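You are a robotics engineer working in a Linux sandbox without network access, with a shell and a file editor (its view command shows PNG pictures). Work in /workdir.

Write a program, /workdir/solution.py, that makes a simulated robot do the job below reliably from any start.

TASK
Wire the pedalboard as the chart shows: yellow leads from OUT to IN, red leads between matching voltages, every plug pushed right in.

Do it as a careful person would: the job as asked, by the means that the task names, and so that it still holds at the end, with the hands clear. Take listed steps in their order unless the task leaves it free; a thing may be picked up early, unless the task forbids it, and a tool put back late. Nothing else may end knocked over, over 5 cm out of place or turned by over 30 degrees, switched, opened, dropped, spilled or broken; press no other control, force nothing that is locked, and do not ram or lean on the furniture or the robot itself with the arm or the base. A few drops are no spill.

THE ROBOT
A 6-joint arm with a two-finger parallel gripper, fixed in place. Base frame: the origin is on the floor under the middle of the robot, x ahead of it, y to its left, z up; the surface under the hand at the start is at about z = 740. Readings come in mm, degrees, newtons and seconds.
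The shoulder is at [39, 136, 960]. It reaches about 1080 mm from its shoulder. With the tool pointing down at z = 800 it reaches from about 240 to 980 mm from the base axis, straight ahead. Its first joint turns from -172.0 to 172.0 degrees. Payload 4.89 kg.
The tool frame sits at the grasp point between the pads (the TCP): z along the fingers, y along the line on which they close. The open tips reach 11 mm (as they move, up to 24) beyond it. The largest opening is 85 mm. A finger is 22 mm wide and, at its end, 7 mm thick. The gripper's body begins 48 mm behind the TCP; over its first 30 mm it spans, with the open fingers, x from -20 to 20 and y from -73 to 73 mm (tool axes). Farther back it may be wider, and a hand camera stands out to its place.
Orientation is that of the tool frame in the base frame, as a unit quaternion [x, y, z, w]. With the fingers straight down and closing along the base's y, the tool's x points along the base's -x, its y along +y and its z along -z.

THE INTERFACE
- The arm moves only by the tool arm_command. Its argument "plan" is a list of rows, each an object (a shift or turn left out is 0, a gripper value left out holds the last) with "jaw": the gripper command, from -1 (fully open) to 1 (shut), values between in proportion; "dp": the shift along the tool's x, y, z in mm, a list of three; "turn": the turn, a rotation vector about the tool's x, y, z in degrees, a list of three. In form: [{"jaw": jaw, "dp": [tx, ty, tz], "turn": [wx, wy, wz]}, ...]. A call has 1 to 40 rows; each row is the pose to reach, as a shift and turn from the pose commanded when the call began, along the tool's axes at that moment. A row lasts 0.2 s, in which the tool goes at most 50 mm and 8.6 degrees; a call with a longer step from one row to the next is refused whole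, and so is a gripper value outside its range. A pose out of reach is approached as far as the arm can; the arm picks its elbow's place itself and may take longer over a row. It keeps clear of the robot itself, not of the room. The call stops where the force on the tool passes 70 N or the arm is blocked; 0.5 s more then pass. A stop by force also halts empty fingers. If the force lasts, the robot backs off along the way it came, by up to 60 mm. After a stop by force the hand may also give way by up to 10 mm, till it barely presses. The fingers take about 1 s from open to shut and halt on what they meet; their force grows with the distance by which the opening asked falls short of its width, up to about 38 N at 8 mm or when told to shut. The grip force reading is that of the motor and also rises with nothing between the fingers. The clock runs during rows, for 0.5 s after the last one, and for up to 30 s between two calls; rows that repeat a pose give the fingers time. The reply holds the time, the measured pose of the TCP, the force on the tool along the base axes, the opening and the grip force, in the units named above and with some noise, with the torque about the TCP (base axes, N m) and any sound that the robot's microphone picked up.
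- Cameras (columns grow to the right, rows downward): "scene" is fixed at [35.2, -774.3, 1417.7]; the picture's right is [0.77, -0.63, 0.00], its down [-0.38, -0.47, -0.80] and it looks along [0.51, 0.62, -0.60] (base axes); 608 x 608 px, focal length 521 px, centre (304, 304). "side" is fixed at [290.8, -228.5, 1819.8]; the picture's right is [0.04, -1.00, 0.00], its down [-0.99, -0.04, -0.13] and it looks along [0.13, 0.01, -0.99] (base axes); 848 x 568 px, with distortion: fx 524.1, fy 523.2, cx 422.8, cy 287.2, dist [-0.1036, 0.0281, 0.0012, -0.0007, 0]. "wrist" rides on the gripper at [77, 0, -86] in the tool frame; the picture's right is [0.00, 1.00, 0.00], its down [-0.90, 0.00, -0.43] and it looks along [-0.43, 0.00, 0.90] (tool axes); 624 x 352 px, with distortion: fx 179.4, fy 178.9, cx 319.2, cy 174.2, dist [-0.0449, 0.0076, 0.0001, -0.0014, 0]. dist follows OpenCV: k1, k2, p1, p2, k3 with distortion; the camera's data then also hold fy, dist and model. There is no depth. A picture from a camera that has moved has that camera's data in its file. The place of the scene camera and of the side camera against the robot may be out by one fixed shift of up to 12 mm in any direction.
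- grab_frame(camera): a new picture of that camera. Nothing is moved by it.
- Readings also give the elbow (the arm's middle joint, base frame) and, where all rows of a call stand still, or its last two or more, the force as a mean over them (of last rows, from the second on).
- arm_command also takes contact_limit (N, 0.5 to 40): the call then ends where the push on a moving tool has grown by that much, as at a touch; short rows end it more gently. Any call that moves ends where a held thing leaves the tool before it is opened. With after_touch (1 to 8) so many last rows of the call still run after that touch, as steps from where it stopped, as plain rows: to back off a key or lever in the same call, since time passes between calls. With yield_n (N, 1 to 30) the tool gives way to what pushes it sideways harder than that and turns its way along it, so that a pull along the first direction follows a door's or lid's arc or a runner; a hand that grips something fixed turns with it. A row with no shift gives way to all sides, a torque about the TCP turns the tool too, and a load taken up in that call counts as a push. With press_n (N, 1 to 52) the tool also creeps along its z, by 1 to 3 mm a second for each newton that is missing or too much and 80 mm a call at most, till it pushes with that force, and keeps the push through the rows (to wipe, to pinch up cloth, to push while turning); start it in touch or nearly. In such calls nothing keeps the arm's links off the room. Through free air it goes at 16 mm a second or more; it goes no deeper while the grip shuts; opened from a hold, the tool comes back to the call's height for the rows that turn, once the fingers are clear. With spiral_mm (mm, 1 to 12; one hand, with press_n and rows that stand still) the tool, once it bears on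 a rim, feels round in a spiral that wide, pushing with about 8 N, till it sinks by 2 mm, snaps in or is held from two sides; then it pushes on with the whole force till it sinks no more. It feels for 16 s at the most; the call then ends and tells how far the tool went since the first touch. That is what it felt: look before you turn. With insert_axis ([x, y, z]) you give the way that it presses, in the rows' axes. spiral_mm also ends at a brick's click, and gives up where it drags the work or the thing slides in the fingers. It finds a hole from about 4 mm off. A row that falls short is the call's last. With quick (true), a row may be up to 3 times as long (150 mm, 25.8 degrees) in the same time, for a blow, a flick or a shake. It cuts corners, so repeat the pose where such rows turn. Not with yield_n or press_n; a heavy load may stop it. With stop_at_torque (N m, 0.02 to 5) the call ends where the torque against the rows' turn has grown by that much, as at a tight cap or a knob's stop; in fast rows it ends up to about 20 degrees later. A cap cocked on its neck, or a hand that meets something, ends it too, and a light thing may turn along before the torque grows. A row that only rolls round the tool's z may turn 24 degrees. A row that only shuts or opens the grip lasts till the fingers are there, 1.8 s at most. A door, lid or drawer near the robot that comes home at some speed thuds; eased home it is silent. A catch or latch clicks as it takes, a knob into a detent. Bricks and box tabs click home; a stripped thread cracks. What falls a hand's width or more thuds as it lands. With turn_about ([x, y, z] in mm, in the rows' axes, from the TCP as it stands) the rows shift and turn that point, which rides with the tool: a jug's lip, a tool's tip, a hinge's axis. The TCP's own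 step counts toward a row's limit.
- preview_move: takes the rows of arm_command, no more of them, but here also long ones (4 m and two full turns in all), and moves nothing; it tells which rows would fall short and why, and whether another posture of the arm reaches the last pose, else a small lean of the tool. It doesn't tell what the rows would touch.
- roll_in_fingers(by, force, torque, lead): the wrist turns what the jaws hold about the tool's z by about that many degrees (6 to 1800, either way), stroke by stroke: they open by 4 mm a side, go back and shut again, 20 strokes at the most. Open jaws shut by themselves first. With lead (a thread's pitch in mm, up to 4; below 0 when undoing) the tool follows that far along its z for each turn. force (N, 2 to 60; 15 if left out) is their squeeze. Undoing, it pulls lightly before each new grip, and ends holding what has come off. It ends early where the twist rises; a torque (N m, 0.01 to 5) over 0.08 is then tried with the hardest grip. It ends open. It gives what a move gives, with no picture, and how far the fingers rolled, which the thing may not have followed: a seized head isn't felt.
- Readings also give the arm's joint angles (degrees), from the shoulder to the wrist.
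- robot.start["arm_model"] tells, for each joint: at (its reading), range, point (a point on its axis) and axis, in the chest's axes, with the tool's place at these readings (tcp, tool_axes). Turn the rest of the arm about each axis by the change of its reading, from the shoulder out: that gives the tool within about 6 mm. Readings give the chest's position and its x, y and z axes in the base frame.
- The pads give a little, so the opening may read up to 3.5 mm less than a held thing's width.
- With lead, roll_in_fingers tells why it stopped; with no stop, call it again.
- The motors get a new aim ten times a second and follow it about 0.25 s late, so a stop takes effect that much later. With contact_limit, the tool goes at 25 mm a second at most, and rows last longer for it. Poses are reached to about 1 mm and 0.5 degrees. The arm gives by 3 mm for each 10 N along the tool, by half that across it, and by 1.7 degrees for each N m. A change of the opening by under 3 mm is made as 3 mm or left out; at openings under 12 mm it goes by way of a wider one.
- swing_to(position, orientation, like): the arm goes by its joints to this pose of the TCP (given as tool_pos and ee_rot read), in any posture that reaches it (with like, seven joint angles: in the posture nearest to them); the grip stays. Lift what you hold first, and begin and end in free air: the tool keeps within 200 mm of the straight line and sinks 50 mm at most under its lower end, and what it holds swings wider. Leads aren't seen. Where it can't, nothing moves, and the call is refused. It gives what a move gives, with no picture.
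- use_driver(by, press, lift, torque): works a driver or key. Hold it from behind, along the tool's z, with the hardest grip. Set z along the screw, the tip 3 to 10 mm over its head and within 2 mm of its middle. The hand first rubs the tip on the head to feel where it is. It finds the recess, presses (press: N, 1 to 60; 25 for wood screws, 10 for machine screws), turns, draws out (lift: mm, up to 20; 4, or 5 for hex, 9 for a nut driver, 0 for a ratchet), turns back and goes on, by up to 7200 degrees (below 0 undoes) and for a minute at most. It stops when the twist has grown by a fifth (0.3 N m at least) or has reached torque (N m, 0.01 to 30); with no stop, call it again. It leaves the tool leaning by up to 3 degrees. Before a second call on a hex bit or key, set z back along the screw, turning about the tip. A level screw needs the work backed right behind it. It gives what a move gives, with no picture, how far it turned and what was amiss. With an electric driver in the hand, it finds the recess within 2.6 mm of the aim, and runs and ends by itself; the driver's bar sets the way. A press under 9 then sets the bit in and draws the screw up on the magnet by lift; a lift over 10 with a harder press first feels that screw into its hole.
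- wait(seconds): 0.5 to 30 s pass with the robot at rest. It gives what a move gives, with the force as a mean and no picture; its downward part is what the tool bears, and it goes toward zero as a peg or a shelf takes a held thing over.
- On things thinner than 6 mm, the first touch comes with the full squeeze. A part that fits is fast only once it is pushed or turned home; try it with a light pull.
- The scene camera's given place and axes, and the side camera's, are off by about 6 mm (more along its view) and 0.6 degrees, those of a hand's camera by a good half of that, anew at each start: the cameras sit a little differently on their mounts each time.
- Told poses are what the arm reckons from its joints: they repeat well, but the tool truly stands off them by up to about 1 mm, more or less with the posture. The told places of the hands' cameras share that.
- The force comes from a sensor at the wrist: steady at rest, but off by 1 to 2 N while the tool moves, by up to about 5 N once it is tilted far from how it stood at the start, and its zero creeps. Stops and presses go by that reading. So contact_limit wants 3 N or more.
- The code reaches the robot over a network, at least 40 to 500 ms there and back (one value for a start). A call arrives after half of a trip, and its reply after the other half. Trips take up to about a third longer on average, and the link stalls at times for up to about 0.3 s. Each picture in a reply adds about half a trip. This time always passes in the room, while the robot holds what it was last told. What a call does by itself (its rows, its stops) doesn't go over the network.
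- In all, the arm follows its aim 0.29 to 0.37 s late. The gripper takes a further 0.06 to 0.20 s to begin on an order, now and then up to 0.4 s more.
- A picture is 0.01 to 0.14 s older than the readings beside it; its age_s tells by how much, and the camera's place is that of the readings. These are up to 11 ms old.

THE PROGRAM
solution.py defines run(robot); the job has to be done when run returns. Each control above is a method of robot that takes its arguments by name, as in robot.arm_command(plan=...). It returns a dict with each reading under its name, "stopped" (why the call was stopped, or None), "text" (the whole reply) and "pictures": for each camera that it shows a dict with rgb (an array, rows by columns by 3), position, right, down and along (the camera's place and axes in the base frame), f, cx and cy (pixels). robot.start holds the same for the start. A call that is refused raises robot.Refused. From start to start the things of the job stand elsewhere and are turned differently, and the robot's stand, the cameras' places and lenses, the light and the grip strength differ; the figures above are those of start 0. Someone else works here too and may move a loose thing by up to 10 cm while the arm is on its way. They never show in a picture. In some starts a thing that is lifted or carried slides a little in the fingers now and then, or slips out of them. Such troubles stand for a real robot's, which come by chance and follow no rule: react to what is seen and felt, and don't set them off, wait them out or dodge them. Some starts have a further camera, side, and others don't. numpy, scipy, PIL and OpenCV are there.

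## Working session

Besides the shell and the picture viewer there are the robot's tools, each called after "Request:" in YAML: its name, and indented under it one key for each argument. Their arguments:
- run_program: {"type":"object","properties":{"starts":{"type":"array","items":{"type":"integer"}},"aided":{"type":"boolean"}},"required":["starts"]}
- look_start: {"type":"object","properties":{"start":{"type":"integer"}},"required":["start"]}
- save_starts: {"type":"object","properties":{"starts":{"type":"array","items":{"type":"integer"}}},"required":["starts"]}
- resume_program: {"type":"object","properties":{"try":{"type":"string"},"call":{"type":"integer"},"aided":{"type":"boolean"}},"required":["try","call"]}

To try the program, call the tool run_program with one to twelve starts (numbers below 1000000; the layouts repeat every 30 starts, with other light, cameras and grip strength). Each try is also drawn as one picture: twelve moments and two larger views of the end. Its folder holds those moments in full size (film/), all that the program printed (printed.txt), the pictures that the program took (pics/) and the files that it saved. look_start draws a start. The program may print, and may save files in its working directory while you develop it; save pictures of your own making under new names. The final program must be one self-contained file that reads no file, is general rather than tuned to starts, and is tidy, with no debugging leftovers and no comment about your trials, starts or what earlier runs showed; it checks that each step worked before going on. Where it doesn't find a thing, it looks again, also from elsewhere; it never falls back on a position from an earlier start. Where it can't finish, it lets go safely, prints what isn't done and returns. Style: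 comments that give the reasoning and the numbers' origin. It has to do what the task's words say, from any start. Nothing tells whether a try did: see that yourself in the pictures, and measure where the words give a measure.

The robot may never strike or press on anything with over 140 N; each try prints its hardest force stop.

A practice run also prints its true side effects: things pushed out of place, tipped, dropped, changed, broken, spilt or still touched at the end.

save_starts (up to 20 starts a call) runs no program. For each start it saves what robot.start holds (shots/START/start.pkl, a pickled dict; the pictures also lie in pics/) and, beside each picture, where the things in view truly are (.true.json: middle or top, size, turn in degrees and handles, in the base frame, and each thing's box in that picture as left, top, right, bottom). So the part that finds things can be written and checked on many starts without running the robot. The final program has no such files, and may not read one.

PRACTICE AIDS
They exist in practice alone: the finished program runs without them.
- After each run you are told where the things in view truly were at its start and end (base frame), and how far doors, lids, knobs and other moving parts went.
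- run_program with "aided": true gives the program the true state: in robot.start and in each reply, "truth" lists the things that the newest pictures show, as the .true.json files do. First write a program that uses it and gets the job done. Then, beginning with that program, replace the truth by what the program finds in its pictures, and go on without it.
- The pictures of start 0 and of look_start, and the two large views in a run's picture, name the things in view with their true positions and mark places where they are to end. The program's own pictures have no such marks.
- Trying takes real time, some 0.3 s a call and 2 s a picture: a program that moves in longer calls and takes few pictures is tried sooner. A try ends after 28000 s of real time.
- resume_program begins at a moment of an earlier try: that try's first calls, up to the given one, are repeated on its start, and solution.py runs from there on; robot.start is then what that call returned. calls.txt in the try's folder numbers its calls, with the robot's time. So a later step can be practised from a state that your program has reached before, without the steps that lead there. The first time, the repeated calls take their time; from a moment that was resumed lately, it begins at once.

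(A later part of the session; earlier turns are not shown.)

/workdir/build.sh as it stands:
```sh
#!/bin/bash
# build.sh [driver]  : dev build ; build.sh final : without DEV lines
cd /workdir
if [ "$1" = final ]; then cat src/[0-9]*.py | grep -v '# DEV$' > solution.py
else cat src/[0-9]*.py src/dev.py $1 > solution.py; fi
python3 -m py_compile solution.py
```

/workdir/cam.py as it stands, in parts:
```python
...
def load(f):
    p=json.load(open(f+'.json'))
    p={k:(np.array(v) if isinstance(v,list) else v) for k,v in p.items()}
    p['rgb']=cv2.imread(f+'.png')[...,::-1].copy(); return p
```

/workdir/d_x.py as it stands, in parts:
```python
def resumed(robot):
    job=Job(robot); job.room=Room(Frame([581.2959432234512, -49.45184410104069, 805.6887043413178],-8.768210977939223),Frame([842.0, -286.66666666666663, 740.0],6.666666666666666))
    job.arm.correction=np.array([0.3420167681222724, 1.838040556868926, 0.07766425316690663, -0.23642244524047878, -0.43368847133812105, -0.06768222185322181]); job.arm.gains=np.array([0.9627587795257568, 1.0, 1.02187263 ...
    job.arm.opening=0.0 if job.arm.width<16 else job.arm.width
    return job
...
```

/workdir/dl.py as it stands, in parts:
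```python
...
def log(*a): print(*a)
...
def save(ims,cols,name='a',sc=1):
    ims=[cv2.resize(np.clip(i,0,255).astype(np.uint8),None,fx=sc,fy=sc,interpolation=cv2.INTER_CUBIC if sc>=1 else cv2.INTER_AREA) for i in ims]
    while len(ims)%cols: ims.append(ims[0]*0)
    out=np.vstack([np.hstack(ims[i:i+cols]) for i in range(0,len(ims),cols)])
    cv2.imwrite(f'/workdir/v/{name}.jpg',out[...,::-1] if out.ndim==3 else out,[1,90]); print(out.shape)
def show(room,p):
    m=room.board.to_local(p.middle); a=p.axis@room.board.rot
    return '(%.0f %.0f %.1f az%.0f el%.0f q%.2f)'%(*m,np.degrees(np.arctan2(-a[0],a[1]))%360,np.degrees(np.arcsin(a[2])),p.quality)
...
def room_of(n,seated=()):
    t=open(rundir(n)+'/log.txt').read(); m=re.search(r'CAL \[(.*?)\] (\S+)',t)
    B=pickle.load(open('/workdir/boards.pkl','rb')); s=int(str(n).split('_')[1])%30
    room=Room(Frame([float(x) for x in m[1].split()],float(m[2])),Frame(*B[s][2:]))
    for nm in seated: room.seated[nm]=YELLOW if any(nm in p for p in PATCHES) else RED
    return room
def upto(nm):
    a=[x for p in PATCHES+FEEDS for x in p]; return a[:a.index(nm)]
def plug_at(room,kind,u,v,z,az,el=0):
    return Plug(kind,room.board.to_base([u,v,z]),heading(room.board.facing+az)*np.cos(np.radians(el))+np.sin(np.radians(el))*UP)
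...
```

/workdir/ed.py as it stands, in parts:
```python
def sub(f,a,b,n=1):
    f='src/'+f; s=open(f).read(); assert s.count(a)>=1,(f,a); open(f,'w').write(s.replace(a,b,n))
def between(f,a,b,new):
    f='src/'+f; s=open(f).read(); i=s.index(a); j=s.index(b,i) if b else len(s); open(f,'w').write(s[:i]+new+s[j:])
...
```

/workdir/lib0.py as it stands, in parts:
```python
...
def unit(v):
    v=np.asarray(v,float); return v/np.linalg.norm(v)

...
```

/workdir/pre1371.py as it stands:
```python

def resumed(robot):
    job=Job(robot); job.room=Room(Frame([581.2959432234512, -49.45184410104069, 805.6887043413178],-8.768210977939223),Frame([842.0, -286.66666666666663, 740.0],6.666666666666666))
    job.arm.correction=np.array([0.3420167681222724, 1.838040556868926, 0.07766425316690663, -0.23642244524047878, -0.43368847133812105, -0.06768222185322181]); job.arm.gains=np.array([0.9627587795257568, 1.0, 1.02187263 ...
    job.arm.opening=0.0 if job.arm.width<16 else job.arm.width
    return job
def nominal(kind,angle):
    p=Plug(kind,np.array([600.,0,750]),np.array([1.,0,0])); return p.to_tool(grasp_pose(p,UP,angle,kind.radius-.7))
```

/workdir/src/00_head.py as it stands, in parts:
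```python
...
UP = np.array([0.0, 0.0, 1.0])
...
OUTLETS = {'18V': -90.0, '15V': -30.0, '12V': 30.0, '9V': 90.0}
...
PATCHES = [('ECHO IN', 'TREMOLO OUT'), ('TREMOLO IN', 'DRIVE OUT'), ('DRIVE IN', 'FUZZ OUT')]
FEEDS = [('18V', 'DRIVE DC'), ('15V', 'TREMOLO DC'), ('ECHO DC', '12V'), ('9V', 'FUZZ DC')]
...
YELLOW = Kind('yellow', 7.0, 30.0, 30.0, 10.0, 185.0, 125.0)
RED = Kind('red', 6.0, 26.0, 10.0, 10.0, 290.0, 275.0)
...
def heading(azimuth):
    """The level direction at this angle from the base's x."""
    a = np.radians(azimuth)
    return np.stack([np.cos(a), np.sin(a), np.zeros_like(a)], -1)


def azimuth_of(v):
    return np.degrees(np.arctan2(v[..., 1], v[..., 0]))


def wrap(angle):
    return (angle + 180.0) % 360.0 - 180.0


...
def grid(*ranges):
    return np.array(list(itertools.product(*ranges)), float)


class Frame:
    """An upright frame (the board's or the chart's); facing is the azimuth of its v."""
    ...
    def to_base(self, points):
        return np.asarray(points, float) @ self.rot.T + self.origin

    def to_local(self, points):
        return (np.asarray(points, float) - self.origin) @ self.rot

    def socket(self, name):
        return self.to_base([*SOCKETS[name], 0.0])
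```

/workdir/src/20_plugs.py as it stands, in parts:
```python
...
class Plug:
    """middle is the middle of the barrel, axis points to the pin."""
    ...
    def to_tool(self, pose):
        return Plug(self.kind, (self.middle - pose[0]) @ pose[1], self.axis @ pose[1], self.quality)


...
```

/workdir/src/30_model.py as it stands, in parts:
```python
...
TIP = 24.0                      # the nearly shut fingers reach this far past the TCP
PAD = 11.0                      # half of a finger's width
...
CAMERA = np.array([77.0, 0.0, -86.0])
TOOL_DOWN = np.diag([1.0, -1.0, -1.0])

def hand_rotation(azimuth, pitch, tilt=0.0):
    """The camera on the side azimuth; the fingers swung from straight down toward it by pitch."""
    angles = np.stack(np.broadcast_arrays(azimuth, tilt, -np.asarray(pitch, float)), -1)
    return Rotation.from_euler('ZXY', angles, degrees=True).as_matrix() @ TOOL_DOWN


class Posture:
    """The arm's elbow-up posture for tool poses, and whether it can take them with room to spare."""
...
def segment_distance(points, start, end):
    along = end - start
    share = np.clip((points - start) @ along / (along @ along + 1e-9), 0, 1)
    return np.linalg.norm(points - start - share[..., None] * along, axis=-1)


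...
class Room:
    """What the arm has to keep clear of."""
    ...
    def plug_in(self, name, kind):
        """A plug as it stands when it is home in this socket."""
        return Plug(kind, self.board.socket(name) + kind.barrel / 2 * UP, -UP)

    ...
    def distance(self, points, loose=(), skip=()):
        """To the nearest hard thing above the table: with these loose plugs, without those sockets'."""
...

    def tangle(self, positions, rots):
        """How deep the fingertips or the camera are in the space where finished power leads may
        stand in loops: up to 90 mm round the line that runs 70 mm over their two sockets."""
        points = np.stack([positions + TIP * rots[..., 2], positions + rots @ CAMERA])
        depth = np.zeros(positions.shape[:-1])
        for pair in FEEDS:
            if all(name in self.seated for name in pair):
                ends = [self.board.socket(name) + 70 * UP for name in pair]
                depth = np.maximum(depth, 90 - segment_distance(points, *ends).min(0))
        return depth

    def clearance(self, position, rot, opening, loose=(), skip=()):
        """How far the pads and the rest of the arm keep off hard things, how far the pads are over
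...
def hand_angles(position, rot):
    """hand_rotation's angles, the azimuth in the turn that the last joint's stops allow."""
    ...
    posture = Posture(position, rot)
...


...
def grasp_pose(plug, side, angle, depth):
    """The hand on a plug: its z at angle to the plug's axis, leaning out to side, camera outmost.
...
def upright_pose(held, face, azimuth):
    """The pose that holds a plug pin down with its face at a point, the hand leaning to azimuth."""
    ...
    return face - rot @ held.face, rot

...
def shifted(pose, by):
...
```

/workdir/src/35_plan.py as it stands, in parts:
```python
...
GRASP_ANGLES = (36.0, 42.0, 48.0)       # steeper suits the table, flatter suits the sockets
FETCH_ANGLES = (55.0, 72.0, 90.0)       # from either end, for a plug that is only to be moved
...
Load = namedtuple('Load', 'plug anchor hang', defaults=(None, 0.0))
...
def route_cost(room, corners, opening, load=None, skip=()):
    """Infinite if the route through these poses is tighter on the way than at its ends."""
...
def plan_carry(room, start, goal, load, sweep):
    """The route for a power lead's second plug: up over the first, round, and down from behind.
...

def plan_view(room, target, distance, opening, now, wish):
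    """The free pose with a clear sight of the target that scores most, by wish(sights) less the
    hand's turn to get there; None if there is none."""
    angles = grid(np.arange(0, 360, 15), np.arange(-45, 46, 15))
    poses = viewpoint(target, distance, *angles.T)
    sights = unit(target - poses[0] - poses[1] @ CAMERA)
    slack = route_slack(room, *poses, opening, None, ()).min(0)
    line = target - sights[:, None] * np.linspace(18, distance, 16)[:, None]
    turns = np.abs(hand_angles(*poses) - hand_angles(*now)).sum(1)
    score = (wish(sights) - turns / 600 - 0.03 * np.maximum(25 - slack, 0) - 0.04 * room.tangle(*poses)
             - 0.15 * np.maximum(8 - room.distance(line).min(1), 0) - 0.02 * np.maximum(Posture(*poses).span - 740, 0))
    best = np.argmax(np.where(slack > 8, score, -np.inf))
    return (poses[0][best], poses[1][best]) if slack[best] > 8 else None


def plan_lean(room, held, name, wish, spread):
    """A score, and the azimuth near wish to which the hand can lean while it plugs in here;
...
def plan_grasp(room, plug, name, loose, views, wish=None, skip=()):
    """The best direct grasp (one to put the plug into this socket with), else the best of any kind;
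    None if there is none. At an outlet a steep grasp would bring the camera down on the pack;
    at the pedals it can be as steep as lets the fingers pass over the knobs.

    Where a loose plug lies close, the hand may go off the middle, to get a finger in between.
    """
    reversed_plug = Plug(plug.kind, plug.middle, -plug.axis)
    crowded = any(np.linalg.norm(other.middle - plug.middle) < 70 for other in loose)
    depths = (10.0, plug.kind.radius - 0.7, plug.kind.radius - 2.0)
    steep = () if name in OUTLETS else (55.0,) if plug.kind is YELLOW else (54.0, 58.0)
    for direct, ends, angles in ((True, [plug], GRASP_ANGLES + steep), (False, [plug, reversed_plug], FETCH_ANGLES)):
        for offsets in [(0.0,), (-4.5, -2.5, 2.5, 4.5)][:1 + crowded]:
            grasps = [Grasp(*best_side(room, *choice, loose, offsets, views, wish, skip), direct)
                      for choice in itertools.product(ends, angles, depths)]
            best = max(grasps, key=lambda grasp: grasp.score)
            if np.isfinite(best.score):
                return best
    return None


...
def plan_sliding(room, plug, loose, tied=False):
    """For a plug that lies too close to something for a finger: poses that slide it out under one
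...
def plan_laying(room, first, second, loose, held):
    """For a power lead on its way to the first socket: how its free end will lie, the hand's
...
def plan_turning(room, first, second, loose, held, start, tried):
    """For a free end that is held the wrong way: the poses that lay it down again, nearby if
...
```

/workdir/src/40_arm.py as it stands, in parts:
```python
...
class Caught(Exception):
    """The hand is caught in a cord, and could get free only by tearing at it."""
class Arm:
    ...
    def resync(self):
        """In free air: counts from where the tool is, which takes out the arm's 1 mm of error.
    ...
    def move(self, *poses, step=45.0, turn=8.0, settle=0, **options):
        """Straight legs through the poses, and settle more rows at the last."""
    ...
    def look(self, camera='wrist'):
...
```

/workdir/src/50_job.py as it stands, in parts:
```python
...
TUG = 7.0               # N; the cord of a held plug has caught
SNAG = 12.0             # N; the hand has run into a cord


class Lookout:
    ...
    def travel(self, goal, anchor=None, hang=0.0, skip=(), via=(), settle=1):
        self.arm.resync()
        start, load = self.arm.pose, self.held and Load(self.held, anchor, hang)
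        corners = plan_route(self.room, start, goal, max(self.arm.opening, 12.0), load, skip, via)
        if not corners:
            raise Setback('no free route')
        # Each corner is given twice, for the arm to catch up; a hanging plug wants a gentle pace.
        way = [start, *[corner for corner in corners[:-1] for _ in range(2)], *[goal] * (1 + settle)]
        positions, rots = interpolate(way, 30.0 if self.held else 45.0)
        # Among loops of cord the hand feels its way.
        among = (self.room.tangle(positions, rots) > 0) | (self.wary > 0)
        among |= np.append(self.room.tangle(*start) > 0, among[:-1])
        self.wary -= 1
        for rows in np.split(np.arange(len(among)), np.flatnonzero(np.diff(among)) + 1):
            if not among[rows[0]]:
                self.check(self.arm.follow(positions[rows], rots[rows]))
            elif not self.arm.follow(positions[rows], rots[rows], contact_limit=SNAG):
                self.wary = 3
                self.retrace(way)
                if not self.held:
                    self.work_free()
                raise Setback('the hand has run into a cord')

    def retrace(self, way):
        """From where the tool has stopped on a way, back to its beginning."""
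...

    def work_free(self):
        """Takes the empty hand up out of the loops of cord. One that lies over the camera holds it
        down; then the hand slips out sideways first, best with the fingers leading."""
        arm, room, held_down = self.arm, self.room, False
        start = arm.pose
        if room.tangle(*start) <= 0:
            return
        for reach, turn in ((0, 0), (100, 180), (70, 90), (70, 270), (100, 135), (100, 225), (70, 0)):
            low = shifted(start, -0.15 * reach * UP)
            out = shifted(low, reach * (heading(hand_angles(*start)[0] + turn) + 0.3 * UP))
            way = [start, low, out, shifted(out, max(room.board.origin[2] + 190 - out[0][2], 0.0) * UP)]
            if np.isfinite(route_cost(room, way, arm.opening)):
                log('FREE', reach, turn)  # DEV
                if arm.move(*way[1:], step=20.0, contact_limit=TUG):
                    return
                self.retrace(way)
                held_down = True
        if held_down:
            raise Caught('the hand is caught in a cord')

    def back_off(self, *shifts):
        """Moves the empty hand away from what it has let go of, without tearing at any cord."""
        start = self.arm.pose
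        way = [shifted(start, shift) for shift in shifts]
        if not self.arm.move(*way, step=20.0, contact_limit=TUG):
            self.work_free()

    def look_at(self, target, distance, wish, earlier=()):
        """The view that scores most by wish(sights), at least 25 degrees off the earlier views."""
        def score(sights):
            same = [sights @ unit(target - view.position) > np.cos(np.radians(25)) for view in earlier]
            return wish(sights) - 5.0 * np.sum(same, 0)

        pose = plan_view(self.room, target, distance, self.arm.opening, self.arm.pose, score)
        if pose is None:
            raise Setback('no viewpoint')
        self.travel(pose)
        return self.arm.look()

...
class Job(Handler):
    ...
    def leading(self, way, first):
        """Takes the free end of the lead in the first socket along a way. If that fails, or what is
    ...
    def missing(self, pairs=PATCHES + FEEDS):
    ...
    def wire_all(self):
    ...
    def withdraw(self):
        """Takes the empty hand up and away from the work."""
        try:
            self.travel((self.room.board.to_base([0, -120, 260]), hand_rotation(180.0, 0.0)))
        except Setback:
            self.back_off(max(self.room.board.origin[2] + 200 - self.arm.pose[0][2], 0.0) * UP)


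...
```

View /workdir/v/a.jpg

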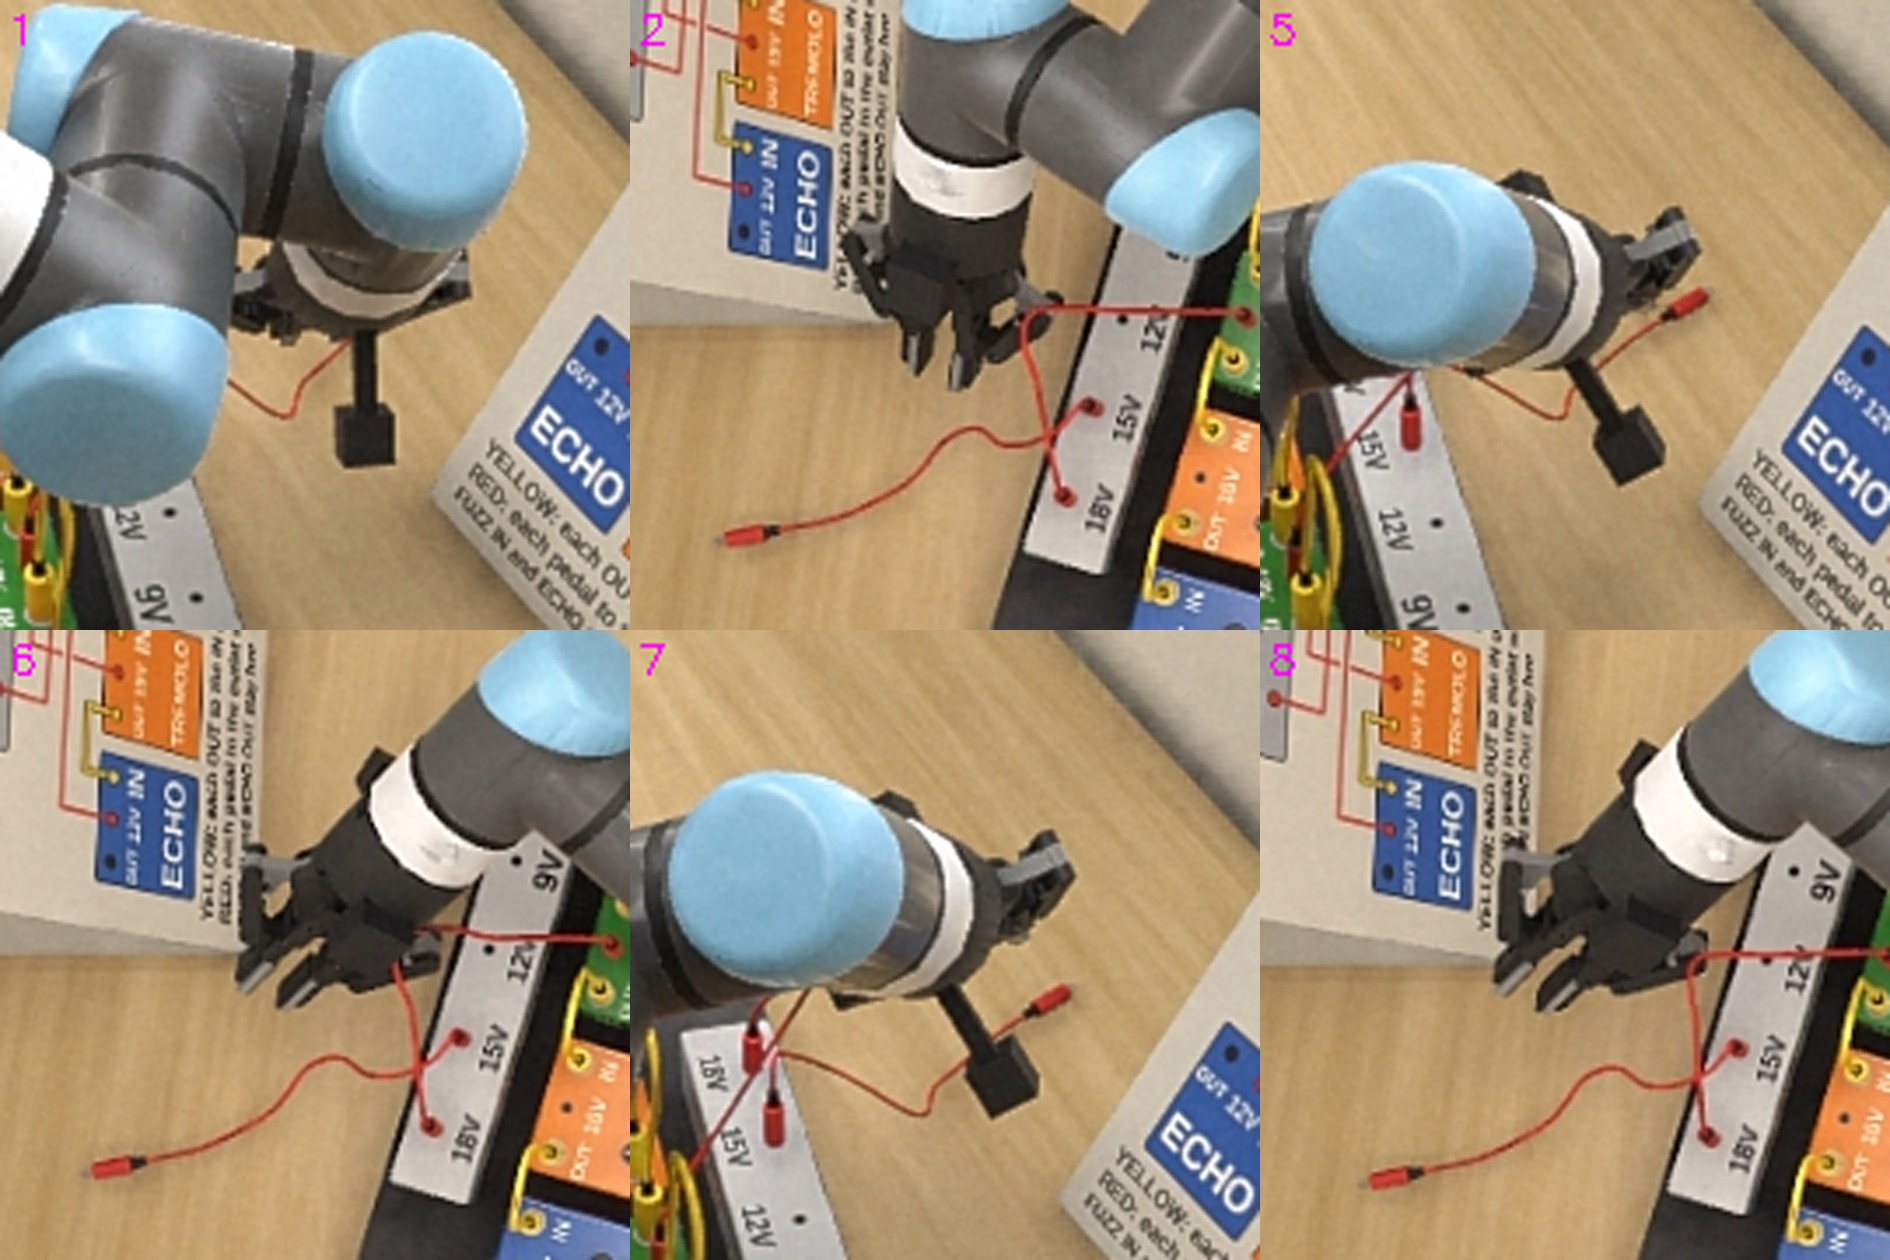

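```bash
cd /workdir && cat ed.py && python3 - <<'EOF'
from ed import *
between(J,'    def work_free(self):','    def look_at(self','''    def work_free(self):
        """Takes the empty hand up out of the loops of cord. If one holds it down, the torque tells
        on which side it is hooked, and the hand slips out of it."""
        arm, room = self.arm, self.room
        start = arm.pose
        way = [start, raised(room, start)]
        if room.tangle(*start, LOOP_REACH) <= 0 or not np.isfinite(route_cost(room, way, arm.opening)):
            return
        if arm.move(way[1], step=20.0, contact_limit=TUG):
            return
        taut = np.array(arm.reading['torque'])
        self.retrace(way)
        side = np.cross(taut - arm.reading['torque'], UP)
        for hook in sorted(HOOKS, key=lambda hook: -unit(start[1] @ hook * (1, 1, 0)) @ side):
            for way in plan_escapes(room, start, hook, arm.opening)[:2]:
                log('FREE', hook, side, hand_angles(*way[2]).round(), room.board.to_local(way[2][0]).round())  # DEV
                # Leg by leg, as the force reading drifts with the hand's tilt.
                if all(arm.move(pose, step=20.0, contact_limit=TUG) for pose in way[1:]):
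                    return
                arm.look('scene')  # DEV
                self.retrace(way)
        raise Caught('the hand is caught in a cord')

    def back_off(self, *shifts):
        """Moves the empty hand away from what it has let go of, without tearing at any cord."""
        start = self.arm.pose
        way = [shifted(start, shift) for shift in shifts]
        if not self.arm.move(*way, step=20.0, contact_limit=TUG):
            self.retrace([shifted(start, 12 * UP), *way])       # the fingers just clear of a boot
            self.work_free()

''')
sub(J,'''        among = (self.room.tangle(positions, rots) > 0) | (self.wary > 0)
        among |= np.append(self.room.tangle(*start) > 0, among[:-1])
''','''        entered = np.maximum.accumulate(self.room.tangle(positions, rots) + self.room.tangle(*start) > 0)
        among = entered & (self.room.tangle(positions, rots, LOOP_REACH) > 0) | (self.wary > 0)
''')
sub(J,'# Among loops of cord the hand feels its way.','# Among loops of cord the hand feels its way, until none of them can hang on it any more.')
sub(M,'''    def tangle(self, positions, rots):''','''    def tangle(self, positions, rots, reach=90.0):''')
sub(M,'90 - segment_distance(points, *ends)','reach - segment_distance(points, *ends)')
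sub(M,'''TOOL_DOWN =''','''HOOKS = np.array([(0.0, 62.0, -66.0), (0.0, -62.0, -66.0), CAMERA])     # where a loop of cord can hang
TOOL_DOWN =''')
sub(J,'''SNAG = 12.0             # N; the hand has run into a cord
''','''SNAG = 12.0             # N; the hand has run into a cord
LOOP_REACH = 150.0      # so far the fingertips get from a finished power lead that hangs on the hand
''')
sub(L,'''def plan_view(''','''def raised(room, pose):
    """The same pose above all cords."""
    return shifted(pose, max(room.board.origin[2] + 200 - pose[0][2], 0.0) * UP)


def plan_escapes(room, start, hook, opening):
    """Routes out of a loop of cord that hangs on this point of the hand, the best first.

    A knuckle has a heel, which lets a cord go only when that pulls toward the wrist. So the hand
    leans far over, the hook underneath, and draws away low with the fingers leading.
    """
    routes, hooked = [], start[0] + start[1] @ hook
    azimuth = hand_angles(*start)[0]
    for turn, lean, reach in grid(range(-60, 61, 20), (55, 40), (160, 120)):
        away = -heading(azimuth + turn - azimuth_of(hook))
        rot = Rotation.from_rotvec(lean * np.cross(away, UP), degrees=True).as_matrix() @ hand_rotation(azimuth + turn, 0.0)
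        out = hooked + reach * away - 25 * UP - rot @ hook, rot
        way = [start, shifted(out, -reach / 2 * away), out, raised(room, out)]
        cost = route_cost(room, way, opening)
        if np.isfinite(cost):
            routes.append((cost + abs(turn) - 20 * lean - 3 * reach, len(routes), way))
    return [way for _, _, way in sorted(routes)]


def plan_view(''')
sub(J,"self.back_off(max(self.room.board.origin[2] + 200 - self.arm.pose[0][2], 0.0) * UP)","self.back_off(raised(self.room, self.arm.pose)[0] - self.arm.pose[0])")
EOF
cat > t61.py <<'EOF'
exec(open('dl.py').read())
import time
B=pickle.load(open('boards.pkl','rb'))
p=Plug(RED,np.array([600.,0,750]),np.array([1.,0,0]))
for s in [21]+list(range(0,30,3)):
  o,f,co,cf=B[s]
  for name,nxt,wish,ang in (('15V','TREMOLO DC',265,36),('12V','9V',270,36),('9V','FUZZ DC',270,36),('TREMOLO DC','ECHO DC',180,58)):
    room=Room(Frame(o,f),Frame(co,cf))
    for nm in upto(name): room.seated[nm]=YELLOW if any(nm in q for q in PATCHES) else RED
    held=p.to_tool(grasp_pose(p,UP,ang,5.3)); lean=plan_lean(room,held,name,f+wish,60).azimuth
    room.seated[name]=RED
    rot=hand_rotation(lean,-ang); start=(room.plug_in(name,RED).tail+10*UP-rot@(PAD,0,TIP),rot)
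    out=[]
    for hook in HOOKS:
        t=time.time(); W=plan_escapes(room,start,hook,20.)
        out.append('%2d'%len(W)+(' az%4.0f l%2.0f r%3.0f'%(wrap(azimuth_of(W[0][2][1][:,2])-f),np.degrees(np.arccos(-W[0][2][1][2,2])),2*np.linalg.norm(W[0][2][0]-W[0][1][0])) if W else ' '*16))
    print(s,name.ljust(10),round(lean-f),' | '.join(out),'%.2f'%(time.time()-t))
EOF
python3 t61.py
```

```text
def sub(f,a,b,n=1):
    f='src/'+f; s=open(f).read(); assert s.count(a)>=1,(f,a); open(f,'w').write(s.replace(a,b,n))
def between(f,a,b,new):
    f='src/'+f; s=open(f).read(); i=s.index(a); j=s.index(b,i) if b else len(s); open(f,'w').write(s[:i]+new+s[j:])
H,B,P,M,L,A,J='00_head.py','10_board.py','20_plugs.py','30_model.py','35_plan.py','40_arm.py','50_job.py'
21 15V        265 28 az  -5 l55 r160 | 27 az 155 l55 r160 | 11 az  65 l55 r160 0.16
21 12V        270 28 az  -0 l55 r160 | 27 az-120 l55 r160 | 13 az  50 l55 r160 0.22
21 9V         270 24 az  -0 l55 r160 | 25 az-140 l55 r160 | 16 az  50 l55 r160 0.23
21 TREMOLO DC 180 26 az-110 l55 r160 | 27 az 110 l55 r160 |  0                 0.20
0 15V        265 24 az  -5 l55 r160 | 24 az 155 l55 r160 | 14 az  45 l55 r160 0.19
0 12V        270 23 az   0 l55 r160 | 24 az-140 l55 r160 | 14 az  50 l55 r160 0.21
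0 9V         270 24 az   0 l55 r160 | 24 az-140 l55 r160 | 16 az  50 l55 r160 0.17
0 TREMOLO DC 202 14 az -87 l55 r160 | 21 az 113 l55 r160 |  0                 0.16
3 15V        265 21 az  15 l55 r160 | 12 az 155 l40 r160 |  8 az  65 l55 r160 0.18
3 12V        270 16 az -40 l55 r160 |  6 az-160 l40 r160 |  8 az  70 l55 r160 0.20
3 9V         270 13 az -40 l55 r160 |  4 az-180 l40 r160 |  9 az  70 l55 r160 0.24
3 TREMOLO DC 180 26 az-110 l55 r160 | 26 az 110 l55 r160 |  0                 0.19
6 15V        265 28 az  -5 l55 r160 | 27 az 155 l55 r160 | 14 az  45 l55 r160 0.17
6 12V        270 24 az   0 l55 r160 | 25 az-140 l55 r160 | 13 az  50 l55 r160 0.19
6 9V         270 24 az   0 l55 r160 | 24 az-140 l55 r160 | 17 az  50 l55 r160 0.23
6 TREMOLO DC 180 27 az-110 l55 r160 | 27 az 110 l55 r160 |  0                 0.20
9 15V        265 23 az  15 l55 r160 | 25 az 155 l55 r160 | 12 az  45 l55 r160 0.18
9 12V        270 22 az  20 l55 r160 | 24 az-140 l55 r160 | 12 az  50 l55 r160 0.23
9 9V         270 22 az   0 l55 r160 | 24 az-140 l55 r160 | 12 az  70 l55 r160 0.23
9 TREMOLO DC 180 26 az-110 l55 r160 | 26 az 110 l55 r160 |  0                 0.18
12 15V        265 23 az  -5 l55 r160 | 20 az 155 l55 r160 | 11 az  45 l55 r160 0.13
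12 12V        270 20 az  20 l55 r160 | 14 az-160 l55 r160 | 10 az  50 l55 r120 0.22
12 9V         270 20 az -20 l55 r160 | 10 az-160 l40 r160 | 11 az  70 l55 r160 0.24
12 TREMOLO DC 180 26 az-110 l55 r160 | 26 az 110 l55 r160 |  0                 0.18
15 15V        265 24 az  -5 l55 r160 | 17 az 115 l55 r160 | 14 az  45 l55 r160 0.17
15 12V        270 24 az  -0 l55 r160 | 11 az-140 l40 r160 | 15 az  50 l55 r160 0.22
15 9V         270 24 az  -0 l55 r160 |  5 az 180 l40 r160 | 14 az  50 l55 r160 0.25
15 TREMOLO DC 180 27 az-110 l55 r160 | 26 az 110 l55 r160 |  0                 0.19
18 15V        265 28 az  -5 l55 r160 | 20 az 155 l55 r160 | 13 az  45 l55 r160 0.18
18 12V        270 24 az   0 l55 r160 | 14 az-160 l55 r160 | 12 az  50 l55 r160 0.21
18 9V         262 25 az  -8 l55 r160 | 12 az-148 l40 r160 | 12 az  42 l55 r160 0.22
18 TREMOLO DC 180 27 az-110 l55 r160 | 27 az 110 l55 r160 |  0                 0.18
21 15V        265 28 az  -5 l55 r160 | 27 az 155 l55 r160 | 11 az  65 l55 r160 0.15
21 12V        270 28 az  -0 l55 r160 | 27 az-120 l55 r160 | 13 az  50 l55 r160 0.20
21 9V         270 24 az  -0 l55 r160 | 25 az-140 l55 r160 | 16 az  50 l55 r160 0.16
21 TREMOLO DC 180 26 az-110 l55 r160 | 27 az 110 l55 r160 |  0                 0.19
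24 15V        265 18 az  15 l55 r160 | 25 az 155 l55 r160 | 10 az  45 l55 r160 0.17
24 12V        270 16 az  20 l55 r160 | 24 az-140 l55 r160 |  8 az  70 l55 r160 0.23
24 9V         262 16 az -28 l55 r160 | 24 az-148 l55 r160 |  6 az  63 l55 r160 0.26
24 TREMOLO DC 180 27 az-110 l55 r160 | 27 az 110 l55 r160 |  0                 0.19
27 15V        265 24 az  -5 l55 r160 | 24 az 155 l55 r160 | 14 az  45 l55 r160 0.20
27 12V        270 24 az  -0 l55 r160 | 24 az-140 l55 r160 | 14 az  50 l55 r160 0.22
27 9V         262 24 az  -8 l55 r160 | 24 az-147 l55 r160 | 12 az  42 l55 r160 0.26
27 TREMOLO DC 180 23 az-110 l55 r160 | 26 az 110 l55 r160 |  0                 0.20
```

```bash
cd /workdir && cat pre1371.py > d_x.py && cat >> d_x.py <<'EOF'
def run(robot):
    job=resumed(robot); room,arm=job.room,job.arm
    for n in [x for p in PATCHES for x in p]: room.seated[n]=YELLOW
    for n in ('18V','DRIVE DC','15V'): room.seated[n]=RED
    arm.astray=True; arm.resync()
    job.free_ends['15V']=Plug(RED,room.board.to_base([-155,282,-59.5]),heading(room.board.facing+31))
    job.back_off(30*UP,np.array([60,30,55.]))
    arm.look('scene'); arm.look('side')
    job.wire_all(); job.withdraw(); arm.look(); print(job.missing())
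EOF
./build.sh d_x.py
```

```text
(no output)
```

Request:
resume_program:
  try: "056_start1371"
  call: 327

```text
start 1371: the program ran to its end; ended at 1055 s after 181 calls; force stops 0; side effects: none; picture: runs/059_start1371/film.png
truly, at the start (base frame, mm): yellow patch lead middle [538.0, -431.0, 744.0]; yellow patch plug middle [482.0, -369.0, 747.0], turned 47.0 degrees; yellow patch plug middle [520.0, -350.0, 747.0], turned -170.0 degrees; yellow patch lead middle [632.0, -438.0, 744.0]; yellow patch plug middle [581.0, -373.0, 747.0], turned 43.0 degrees; yellow patch plug middle [620.0, -356.0, 747.0], turned -174.0 degrees; yellow patch lead middle [721.0, -440.0, 744.0]; yellow patch plug middle [703.0, -359.0, 747.0], turned 18.0 degrees; yellow patch plug middle [745.0, -360.0, 747.0], turned 161.0 degrees; red power lead middle [444.0, 370.0, 742.0]; red power plug middle [442.0, 274.0, 746.0], turned 23.0 degrees; red power plug middle [483.0, 282.0, 746.0], turned 178.0 degrees; red power lead middle [540.0, 352.0, 742.0]; red power plug middle [520.0, 258.0, 746.0], turned 13.0 degrees; red power plug middle [562.0, 258.0, 746.0], turned 167.0 degrees; red power lead middle [615.0, 364.0, 742.0]
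truly, at the end (base frame, mm): yellow patch lead middle [601.0, 54.0, 891.0]; yellow patch plug middle [593.0, 32.0, 811.0], turned 0.0 degrees; yellow patch plug middle [600.0, 76.0, 811.0], turned -2.0 degrees; yellow patch lead middle [585.0, -50.0, 891.0]; yellow patch plug middle [577.0, -73.0, 811.0], turned -1.0 degrees; yellow patch plug middle [584.0, -27.0, 811.0], turned -3.0 degrees; yellow patch lead middle [568.0, -154.0, 891.0]; yellow patch plug middle [561.0, -176.0, 811.0], turned 0.0 degrees; yellow patch plug middle [568.0, -132.0, 811.0], turned -2.0 degrees; red power lead middle [596.0, -199.0, 817.0]; red power plug middle [557.0, -206.0, 819.0], turned 171.0 degrees; red power plug middle [643.0, -151.0, 819.0], turned 90.0 degrees; red power lead middle [596.0, 8.0, 849.0]; red power plug middle [652.0, -91.0, 819.0], turned -112.0 degrees; red power plug middle [605.0, 106.0, 819.0], turned -23.0 degrees; red power lead middle [656.0, 23.0, 834.0]
[]
```

```bash
cd /workdir; cut -c1-150 runs/059_start1371/log.txt | head -24; cat runs/059_start1371/printed.txt; grep -c . runs/059_start1371/log.txt; grep "SETB\|FREE\|INSPECT" runs/059_start1371/log.txt
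```

```text
   t559 (3.9/0.0) 3r  p [660.6, -36.3, 865.5] F [0.9, 0.2, 1.1] w 20.1 e0.1/0.00 
RESYNC [ 0.  -0.1  0.1]
   t562 (8.9/0.0) 6r {'contact_limit': 7.0} p [678.0, -27.1, 901.2] F [1.5, 1.2, -1.7] w 19.5 e0.0/0.00 ["stopped in row 4: the force on the tool chan
   t564 (4.3/0.0) 4r  p [659.8, -36.7, 879.3] F [0.8, 0.6, 2.3] w 20.1 e2.0/0.86 
   t566 (5.5/0.0) 7r {'contact_limit': 7.0} p [660.3, -36.2, 897.6] F [1.0, 0.5, -1.3] w 19.5 e0.0/0.00 ["stopped in row 2: the force on the tool chan
   t567 (4.4/0.0) 3r  p [659.8, -37.2, 878.4] F [0.9, 0.4, 2.5] w 20.1 e1.5/0.59 
FREE [  0.  62. -66.] [-0.19 -0.14  0.  ] [255.  -0.  55.] [ 34. 258. 113.]
   t573 (15.2/0.2) 9r {'contact_limit': 7.0} p [754.7, -102.9, 918.4] F [0.2, 1.6, 4.3] w 20.1 e1.0/0.77 
   t577 (6.2/0.0) 5r {'contact_limit': 7.0} p [831.2, -123.3, 917.8] F [0.0, 0.6, 4.1] w 20.1 e0.9/0.77 
   t581 (4.4/0.0) 5r {'contact_limit': 7.0} p [832.0, -123.1, 1004.6] F [0.4, 1.2, 3.6] w 20.1 e1.2/0.66 
   k001 scene
   k002 side
   t583 (2.3/0.1) 3r  p [832.0, -123.0, 1004.8] F [0.3, 1.1, 3.8] w 24.1 e1.1/0.66 
RESYNC [ 0.6 -0.1 -0.9]
   t587 (2.4/0.5) 9r  p [867.8, 122.0, 882.6] F [-0.2, 0.0, 0.9] w 24.1 e1.5/0.09 
   k003 wrist
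SCAN red -155 282 ['(-177 285 -59.5 az27 el0 q1.05)']
   t594 (5.1/0.9) 23r  p [885.1, 91.4, 821.2] F [-0.5, 0.9, 2.1] w 24.1 e0.5/0.20 
   k004 wrist
FIT 2 (-177 286 -60.3 az27 el0 q1.05)
   t599 (5.0/0.7) 17r  p [879.2, 79.6, 812.6] F [1.0, 0.3, 2.8] w 24.1 e0.8/0.29 
   k005 wrist
FIT 3 (-177 286 -60.5 az27 el0 q1.05)
GRASP 6.8 [18. 32.  0.] 58.0 True 
[]
285
FREE [  0.  62. -66.] [-0.19 -0.14  0.  ] [255.  -0.  55.] [ 34. 258. 113.]
INSPECT ECHO IN 2.375 1
INSPECT TREMOLO OUT 1.625 0
INSPECT TREMOLO IN 1.125 1
INSPECT DRIVE OUT 1.375 0
INSPECT DRIVE IN 1.625 1
INSPECT FUZZ OUT 2.375 0
INSPECT 18V 0.125 2
INSPECT DRIVE DC 1.375 0
INSPECT 15V -0.125 2
INSPECT TREMOLO DC 2.125 0
INSPECT ECHO DC -0.125 0
INSPECT 12V -1.375 0
INSPECT 9V -1.125 0
INSPECT FUZZ DC 2.375 0
```

```bash
cd /workdir && cat > t62.py <<'EOF'
exec(open('dl.py').read())
room=room_of('56_1385',upto('DRIVE DC'))
for args in ((-245,274,-59.5,10),(-236,282,-59.5,22)):
  plug=plug_at(room,RED,*args); print(plug.middle.round(), plan_grasp(room,plug,'DRIVE DC',[],[]) is not None)
  for nm,p in (('fwd',plug),('rev',Plug(RED,plug.middle,-plug.axis))):
    for a in (36,48,58,72,90,105,120):
        po=grasp_pose(p,UP,a,5.3); P=Posture(*po)
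        print(' ',nm,a,'span %.0f roll %.0f'%(P.span,P.roll),P.possible,np.round(room.clearance(*po,24.)))
EOF
python3 t62.py; cat > t63.py <<'EOF'
import re,glob,numpy as np
D=[]
for f in sorted(glob.glob('runs/0[45]*_start*/log.txt')):
    L=[l for l in open(f) if l.startswith(('LAY','SCAN red','SETB'))]
    for a,b in zip(L,L[1:]):
        if a.startswith('LAY') and b.startswith('SCAN'):
            u,v,az=map(float,re.match(r'LAY \((\S+) (\S+) \S+ az(\d+)',a).groups())
            P=[tuple(map(float,m)) for m in re.findall(r"\((\S+) (\S+) \S+ az(\d+)",b)]
            if not P: continue
            p=min(P,key=lambda p:np.hypot(p[0]-u,p[1]-v)); d=np.array([p[0]-u,p[1]-v]); h=np.array([-np.sin(np.radians(az)),np.cos(np.radians(az))])
            D.append((u,v,az,d@h,d@[-h[1],h[0]],(p[2]-az+180)%360-180))
D=np.array(D); print(len(D)); np.save('laydev.npy',D)
for lo,hi in ((0,45),(45,90),(90,180),(180,360)):
    d=D[(D[:,2]>=lo)&(D[:,2]<hi)]
    if len(d): print(lo,hi,len(d),np.percentile(d[:,3:],[0,5,25,50,75,95,100],axis=0).T.round().tolist())
EOF
python3 t63.py
```

```text
[968. 197. 746.] False
  fwd 36 span 664 roll -179 False [-99. -99. -99. -99. -99.]
  fwd 48 span 675 roll -178 False [-99. -99. -99. -99. -99.]
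  fwd 58 span 697 roll -178 False [-99. -99. -99. -99. -99.]
  fwd 72 span 745 roll -178 False [-99. -99. -99. -99. -99.]
  fwd 90 span 824 roll -178 False [-99. -99. -99. -99. -99.]
  fwd 105 span 896 roll -178 False [-99. -99. -99. -99. -99.]
  fwd 120 span 968 roll -179 False [-99. -99. -99. -99. -99.]
  rev 36 span 1072 roll 1 False [-99. -99. -99. -99. -99.]
  rev 48 span 1022 roll 1 False [-99. -99. -99. -99. -99.]
  rev 58 span 976 roll 1 False [-99. -99. -99. -99. -99.]
  rev 72 span 906 roll 2 False [-99. -99. -99. -99. -99.]
  rev 90 span 818 roll 2 False [-99. -99. -99. -99. -99.]
  rev 105 span 752 roll 2 True [150.  26.  -4. 130.  61.]
  rev 120 span 701 roll 2 True [145.  14.  -9. 114.   7.]
[975. 187. 746.] True
  fwd 36 span 663 roll 172 False [-99. -99. -99. -99. -99.]
  fwd 48 span 675 roll 170 True [147.  -3.   2.  61. -28.]
  fwd 58 span 699 roll 169 True [150.  28.   2. 108.  12.]
  fwd 72 span 748 roll 169 True [156.  31.   2. 138.  65.]
  fwd 90 span 828 roll 169 False [-99. -99. -99. -99. -99.]
  fwd 105 span 901 roll 170 False [-99. -99. -99. -99. -99.]
  fwd 120 span 974 roll 172 False [-99. -99. -99. -99. -99.]
  rev 36 span 1078 roll -5 False [-99. -99. -99. -99. -99.]
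  rev 48 span 1028 roll -7 False [-99. -99. -99. -99. -99.]
  rev 58 span 982 roll -8 False [-99. -99. -99. -99. -99.]
  rev 72 span 912 roll -10 False [-99. -99. -99. -99. -99.]
  rev 90 span 822 roll -11 False [-99. -99. -99. -99. -99.]
  rev 105 span 755 roll -11 True [152.  26.  -4. 114.  69.]
  rev 120 span 702 roll -11 True [148.  18.  -9. 104.  10.]
189
0 45 45 [[-16.0, -10.0, 12.0, 15.0, 17.0, 20.0, 22.0], [-21.0, -15.0, 8.0, 19.0, 36.0, 56.0, 77.0], [-21.0, -13.0, -8.0, -4.0, 1.0, 9.0, 14.0]]
45 90 125 [[-14.0, -12.0, -7.0, 12.0, 14.0, 19.0, 28.0], [-51.0, -43.0, -29.0, -1.0, 26.0, 38.0, 45.0], [-13.0, -6.0, 0.0, 4.0, 7.0, 10.0, 14.0]]
90 180 18 [[6.0, 7.0, 8.0, 9.0, 11.0, 15.0, 16.0], [-27.0, -16.0, -8.0, 2.0, 31.0, 45.0, 46.0], [-7.0, -1.0, 2.0, 6.0, 8.0, 10.0, 11.0]]
180 360 1 [[6.0, 6.0, 6.0, 6.0, 6.0, 6.0, 6.0], [-32.0, -32.0, -32.0, -32.0, -32.0, -32.0, -32.0], [-2.0, -2.0, -2.0, -2.0, -2.0, -2.0, -2.0]]
```

```bash
cd /workdir && cat > t64.py <<'EOF'
import os
os.environ['OMP_NUM_THREADS']=os.environ['OPENBLAS_NUM_THREADS']='1'
exec(open('dl.py').read())
from multiprocessing import Pool
from collections import Counter
B=pickle.load(open('boards.pkl','rb'))
p0=Plug(RED,np.array([600.,0,750]),np.array([1.,0,0]))
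def one(s):
    rng=np.random.default_rng(s); o,f,co,cf=B[s]; out=[]; lays=[]
    for first,name in FEEDS:
        room=Room(Frame(o,f),Frame(co,cf)); board=room.board
        for nm in upto(first): room.seated[nm]=YELLOW if any(nm in q for q in PATCHES) else RED
        held=p0.to_tool(grasp_pose(p0,UP,36,5.3))
        laid,lean,way=plan_laying(room,first,name,[],held); room.seated[first]=RED
        lays.append(round(azimuth_of(laid.axis)-f)%360)
        anchor=room.plug_in(first,RED).tail; side=np.cross(UP,laid.axis)
        for i in range(14):
            plug=Plug(RED,laid.middle+rng.uniform(-16,24)*laid.axis+rng.uniform(-45,65)*side,heading(azimuth_of(laid.axis)+rng.uniform(-24,16)))
            if room.distance(np.array([plug.tip,plug.tail])).min()<6: continue
            g=plan_grasp(room,plug,name,[],[])
            if not g:
                out.append(('slide' if plan_sliding(room,plug,[],True) else 'NOGRASP',first,show(room,plug))); continue
            h=plug.to_tool(g.pose); h=Plug(RED,h.middle*(1,0,1),unit(h.axis*(1,0,1)))
            lifted=shifted(g.pose,60*UP+15*unit((anchor-plug.tail)*(1,1,0)))
            lean=g.direct and plan_lean(room,h,name,azimuth_of(board.socket(name)-anchor),75)
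            hover=lean and upright_pose(h,board.socket(name)+14*UP,lean.azimuth)
            c=lean and plan_carry(room,lifted,hover,Load(h,anchor),name not in OUTLETS and room.tangle(*hover)>0)
            if c: out.append(('direct',first,'')); continue
            w=plan_turning(room,first,name,[],h,shifted(g.pose,30*UP),[])
            out.append((('turn' if w else 'NOTURN')+('D' if g.direct else ''),first,show(room,plug)))
    return s,lays,out
if __name__=='__main__':
    T=Counter()
    for s,lays,out in Pool(os.cpu_count()).imap(one,range(30)):
        T+=Counter(o[0] for o in out); print(s,lays,[o for o in out if o[0][:2] in('NO','sl')][:3])
    print(T)
EOF
nproc; time python3 t64.py
```

```text
2
0 [99, 76, 69, 61] []
1 [102, 72, 65, 58] []
2 [96, 74, 66, 59] []
3 [98, 75, 68, 60] []
4 [96, 74, 66, 59] []
5 [31, 24, 106, 39] [('NOGRASP', '18V', '(-181 303 -59.5 az9 el0 q1.00)'), ('NOGRASP', '18V', '(-250 288 -59.5 az17 el0 q1.00)'), ('NOGRASP', '18V', '(-257 251 -59.5 az10 el0 q1.00)')]
6 [100, 25, 70, 63] [('NOGRASP', '15V', '(-141 307 -59.5 az1 el0 q1.00)'), ('NOGRASP', '15V', '(-184 296 -59.5 az3 el0 q1.00)')]
7 [96, 74, 66, 59] []
8 [99, 24, 69, 62] [('NOGRASP', '15V', '(-149 280 -59.5 az4 el0 q1.00)'), ('NOGRASP', '15V', '(-137 292 -59.5 az3 el0 q1.00)')]
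9 [98, 75, 68, 60] []
10 [92, 77, 62, 62] []
11 [99, 77, 69, 62] []
12 [98, 75, 68, 68] [('NOGRASP', '9V', '(-154 125 -59.5 az64 el0 q1.00)')]
13 [94, 72, 64, 57] []
14 [97, 74, 67, 59] []
15 [96, 74, 66, 59] []
16 [101, 26, 71, 63] []
17 [92, 77, 69, 62] []
18 [103, 73, 65, 58] []
19 [102, 27, 72, 27] []
20 [95, 72, 65, 58] []
21 [24, 31, 106, 309] []
22 [103, 73, 65, 58] []
23 [27, 42, 79, 64] [('NOGRASP', '18V', '(-216 303 -59.5 az12 el0 q1.00)')]
24 [101, 71, 71, 63] [('NOGRASP', '9V', '(-141 124 -59.5 az73 el0 q1.00)')]
25 [105, 23, 75, 60] [('NOGRASP', '15V', '(-117 321 -59.5 az6 el0 q1.00)'), ('NOGRASP', '15V', '(-95 316 -59.5 az2 el0 q1.00)'), ('NOGRASP', '15V', '(-137 316 -59.5 az7 el0 q1.00)')]
26 [97, 75, 67, 60] []
27 [99, 77, 69, 62] []
28 [99, 31, 69, 61] [('NOGRASP', '15V', '(-198 255 -59.5 az9 el0 q1.00)')]
29 [99, 31, 76, 46] [('NOGRASP', '15V', '(-128 288 -59.5 az9 el0 q1.00)'), ('NOGRASP', '9V', '(-59 278 -59.5 az42 el0 q1.00)'), ('NOGRASP', '9V', '(-57 280 -59.5 az31 el0 q1.00)')]
Counter({'direct': 1455, 'turn': 195, 'NOGRASP': 27})
real	5m10.540s
user	10m9.611s
sys	0m0.114s
```

```bash
cd /workdir && python3 - <<'EOF'
from ed import *
sub(L,'''    Where a loose plug lies close, the hand may go off the middle, to get a finger in between.
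    """
''','''    Where a loose plug lies close, the hand may go off the middle, to get a finger in between.
    If it must, it takes a power plug a little askew: the pads turn that, as its cord is limp.
    """
''')
sub(L,'''    for direct, ends, angles in ((True, [plug], GRASP_ANGLES + steep), (False, [plug, reversed_plug], FETCH_ANGLES)):
        for offsets''','''    skews = (0, 7, 14) if plug.kind is RED and plug.middle[2] < room.table + 20 else (0,)
    for direct, skew in itertools.product((True, False), skews):
        angles = GRASP_ANGLES + steep if direct else FETCH_ANGLES
        ends = [replace(plug, axis=Rotation.from_rotvec(turn * UP, degrees=True).apply(sign * plug.axis))
                for turn in {-skew, skew} for sign in ((1,) if direct else (1, -1))]
        for offsets''')
sub(L,'''    reversed_plug = Plug(plug.kind, plug.middle, -plug.axis)
''','')
sub(L,'''            if np.isfinite(best.score):
                return best
''','''            if np.isfinite(best.score):
                return best._replace(score=best.score - skew)
''')
EOF
time python3 t64.py
```

```text
0 [99, 76, 69, 61] []
1 [102, 72, 65, 58] []
2 [96, 74, 66, 59] []
3 [98, 75, 68, 60] []
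4 [96, 74, 66, 59] []
5 [31, 24, 106, 39] []
6 [100, 25, 70, 63] []
7 [96, 74, 66, 59] []
8 [99, 24, 69, 62] []
9 [98, 75, 68, 60] []
10 [92, 77, 62, 62] []
11 [99, 77, 69, 62] []
12 [98, 75, 68, 68] []
13 [94, 72, 64, 57] []
14 [97, 74, 67, 59] []
15 [96, 74, 66, 59] []
16 [101, 26, 71, 63] []
17 [92, 77, 69, 62] []
18 [103, 73, 65, 58] []
19 [102, 27, 72, 27] []
20 [95, 72, 65, 58] []
21 [24, 31, 106, 61] []
22 [103, 73, 65, 58] []
23 [27, 42, 79, 64] []
24 [101, 71, 71, 63] [('NOGRASP', '9V', '(-141 124 -59.5 az73 el0 q1.00)')]
25 [105, 23, 75, 60] []
26 [97, 75, 67, 60] []
27 [99, 77, 69, 62] []
28 [99, 31, 69, 61] []
29 [99, 31, 76, 61] []
Counter({'direct': 1578, 'turn': 88, 'turnD': 10, 'NOGRASP': 1})
real	5m22.300s
user	10m33.794s
sys	0m0.196s
```

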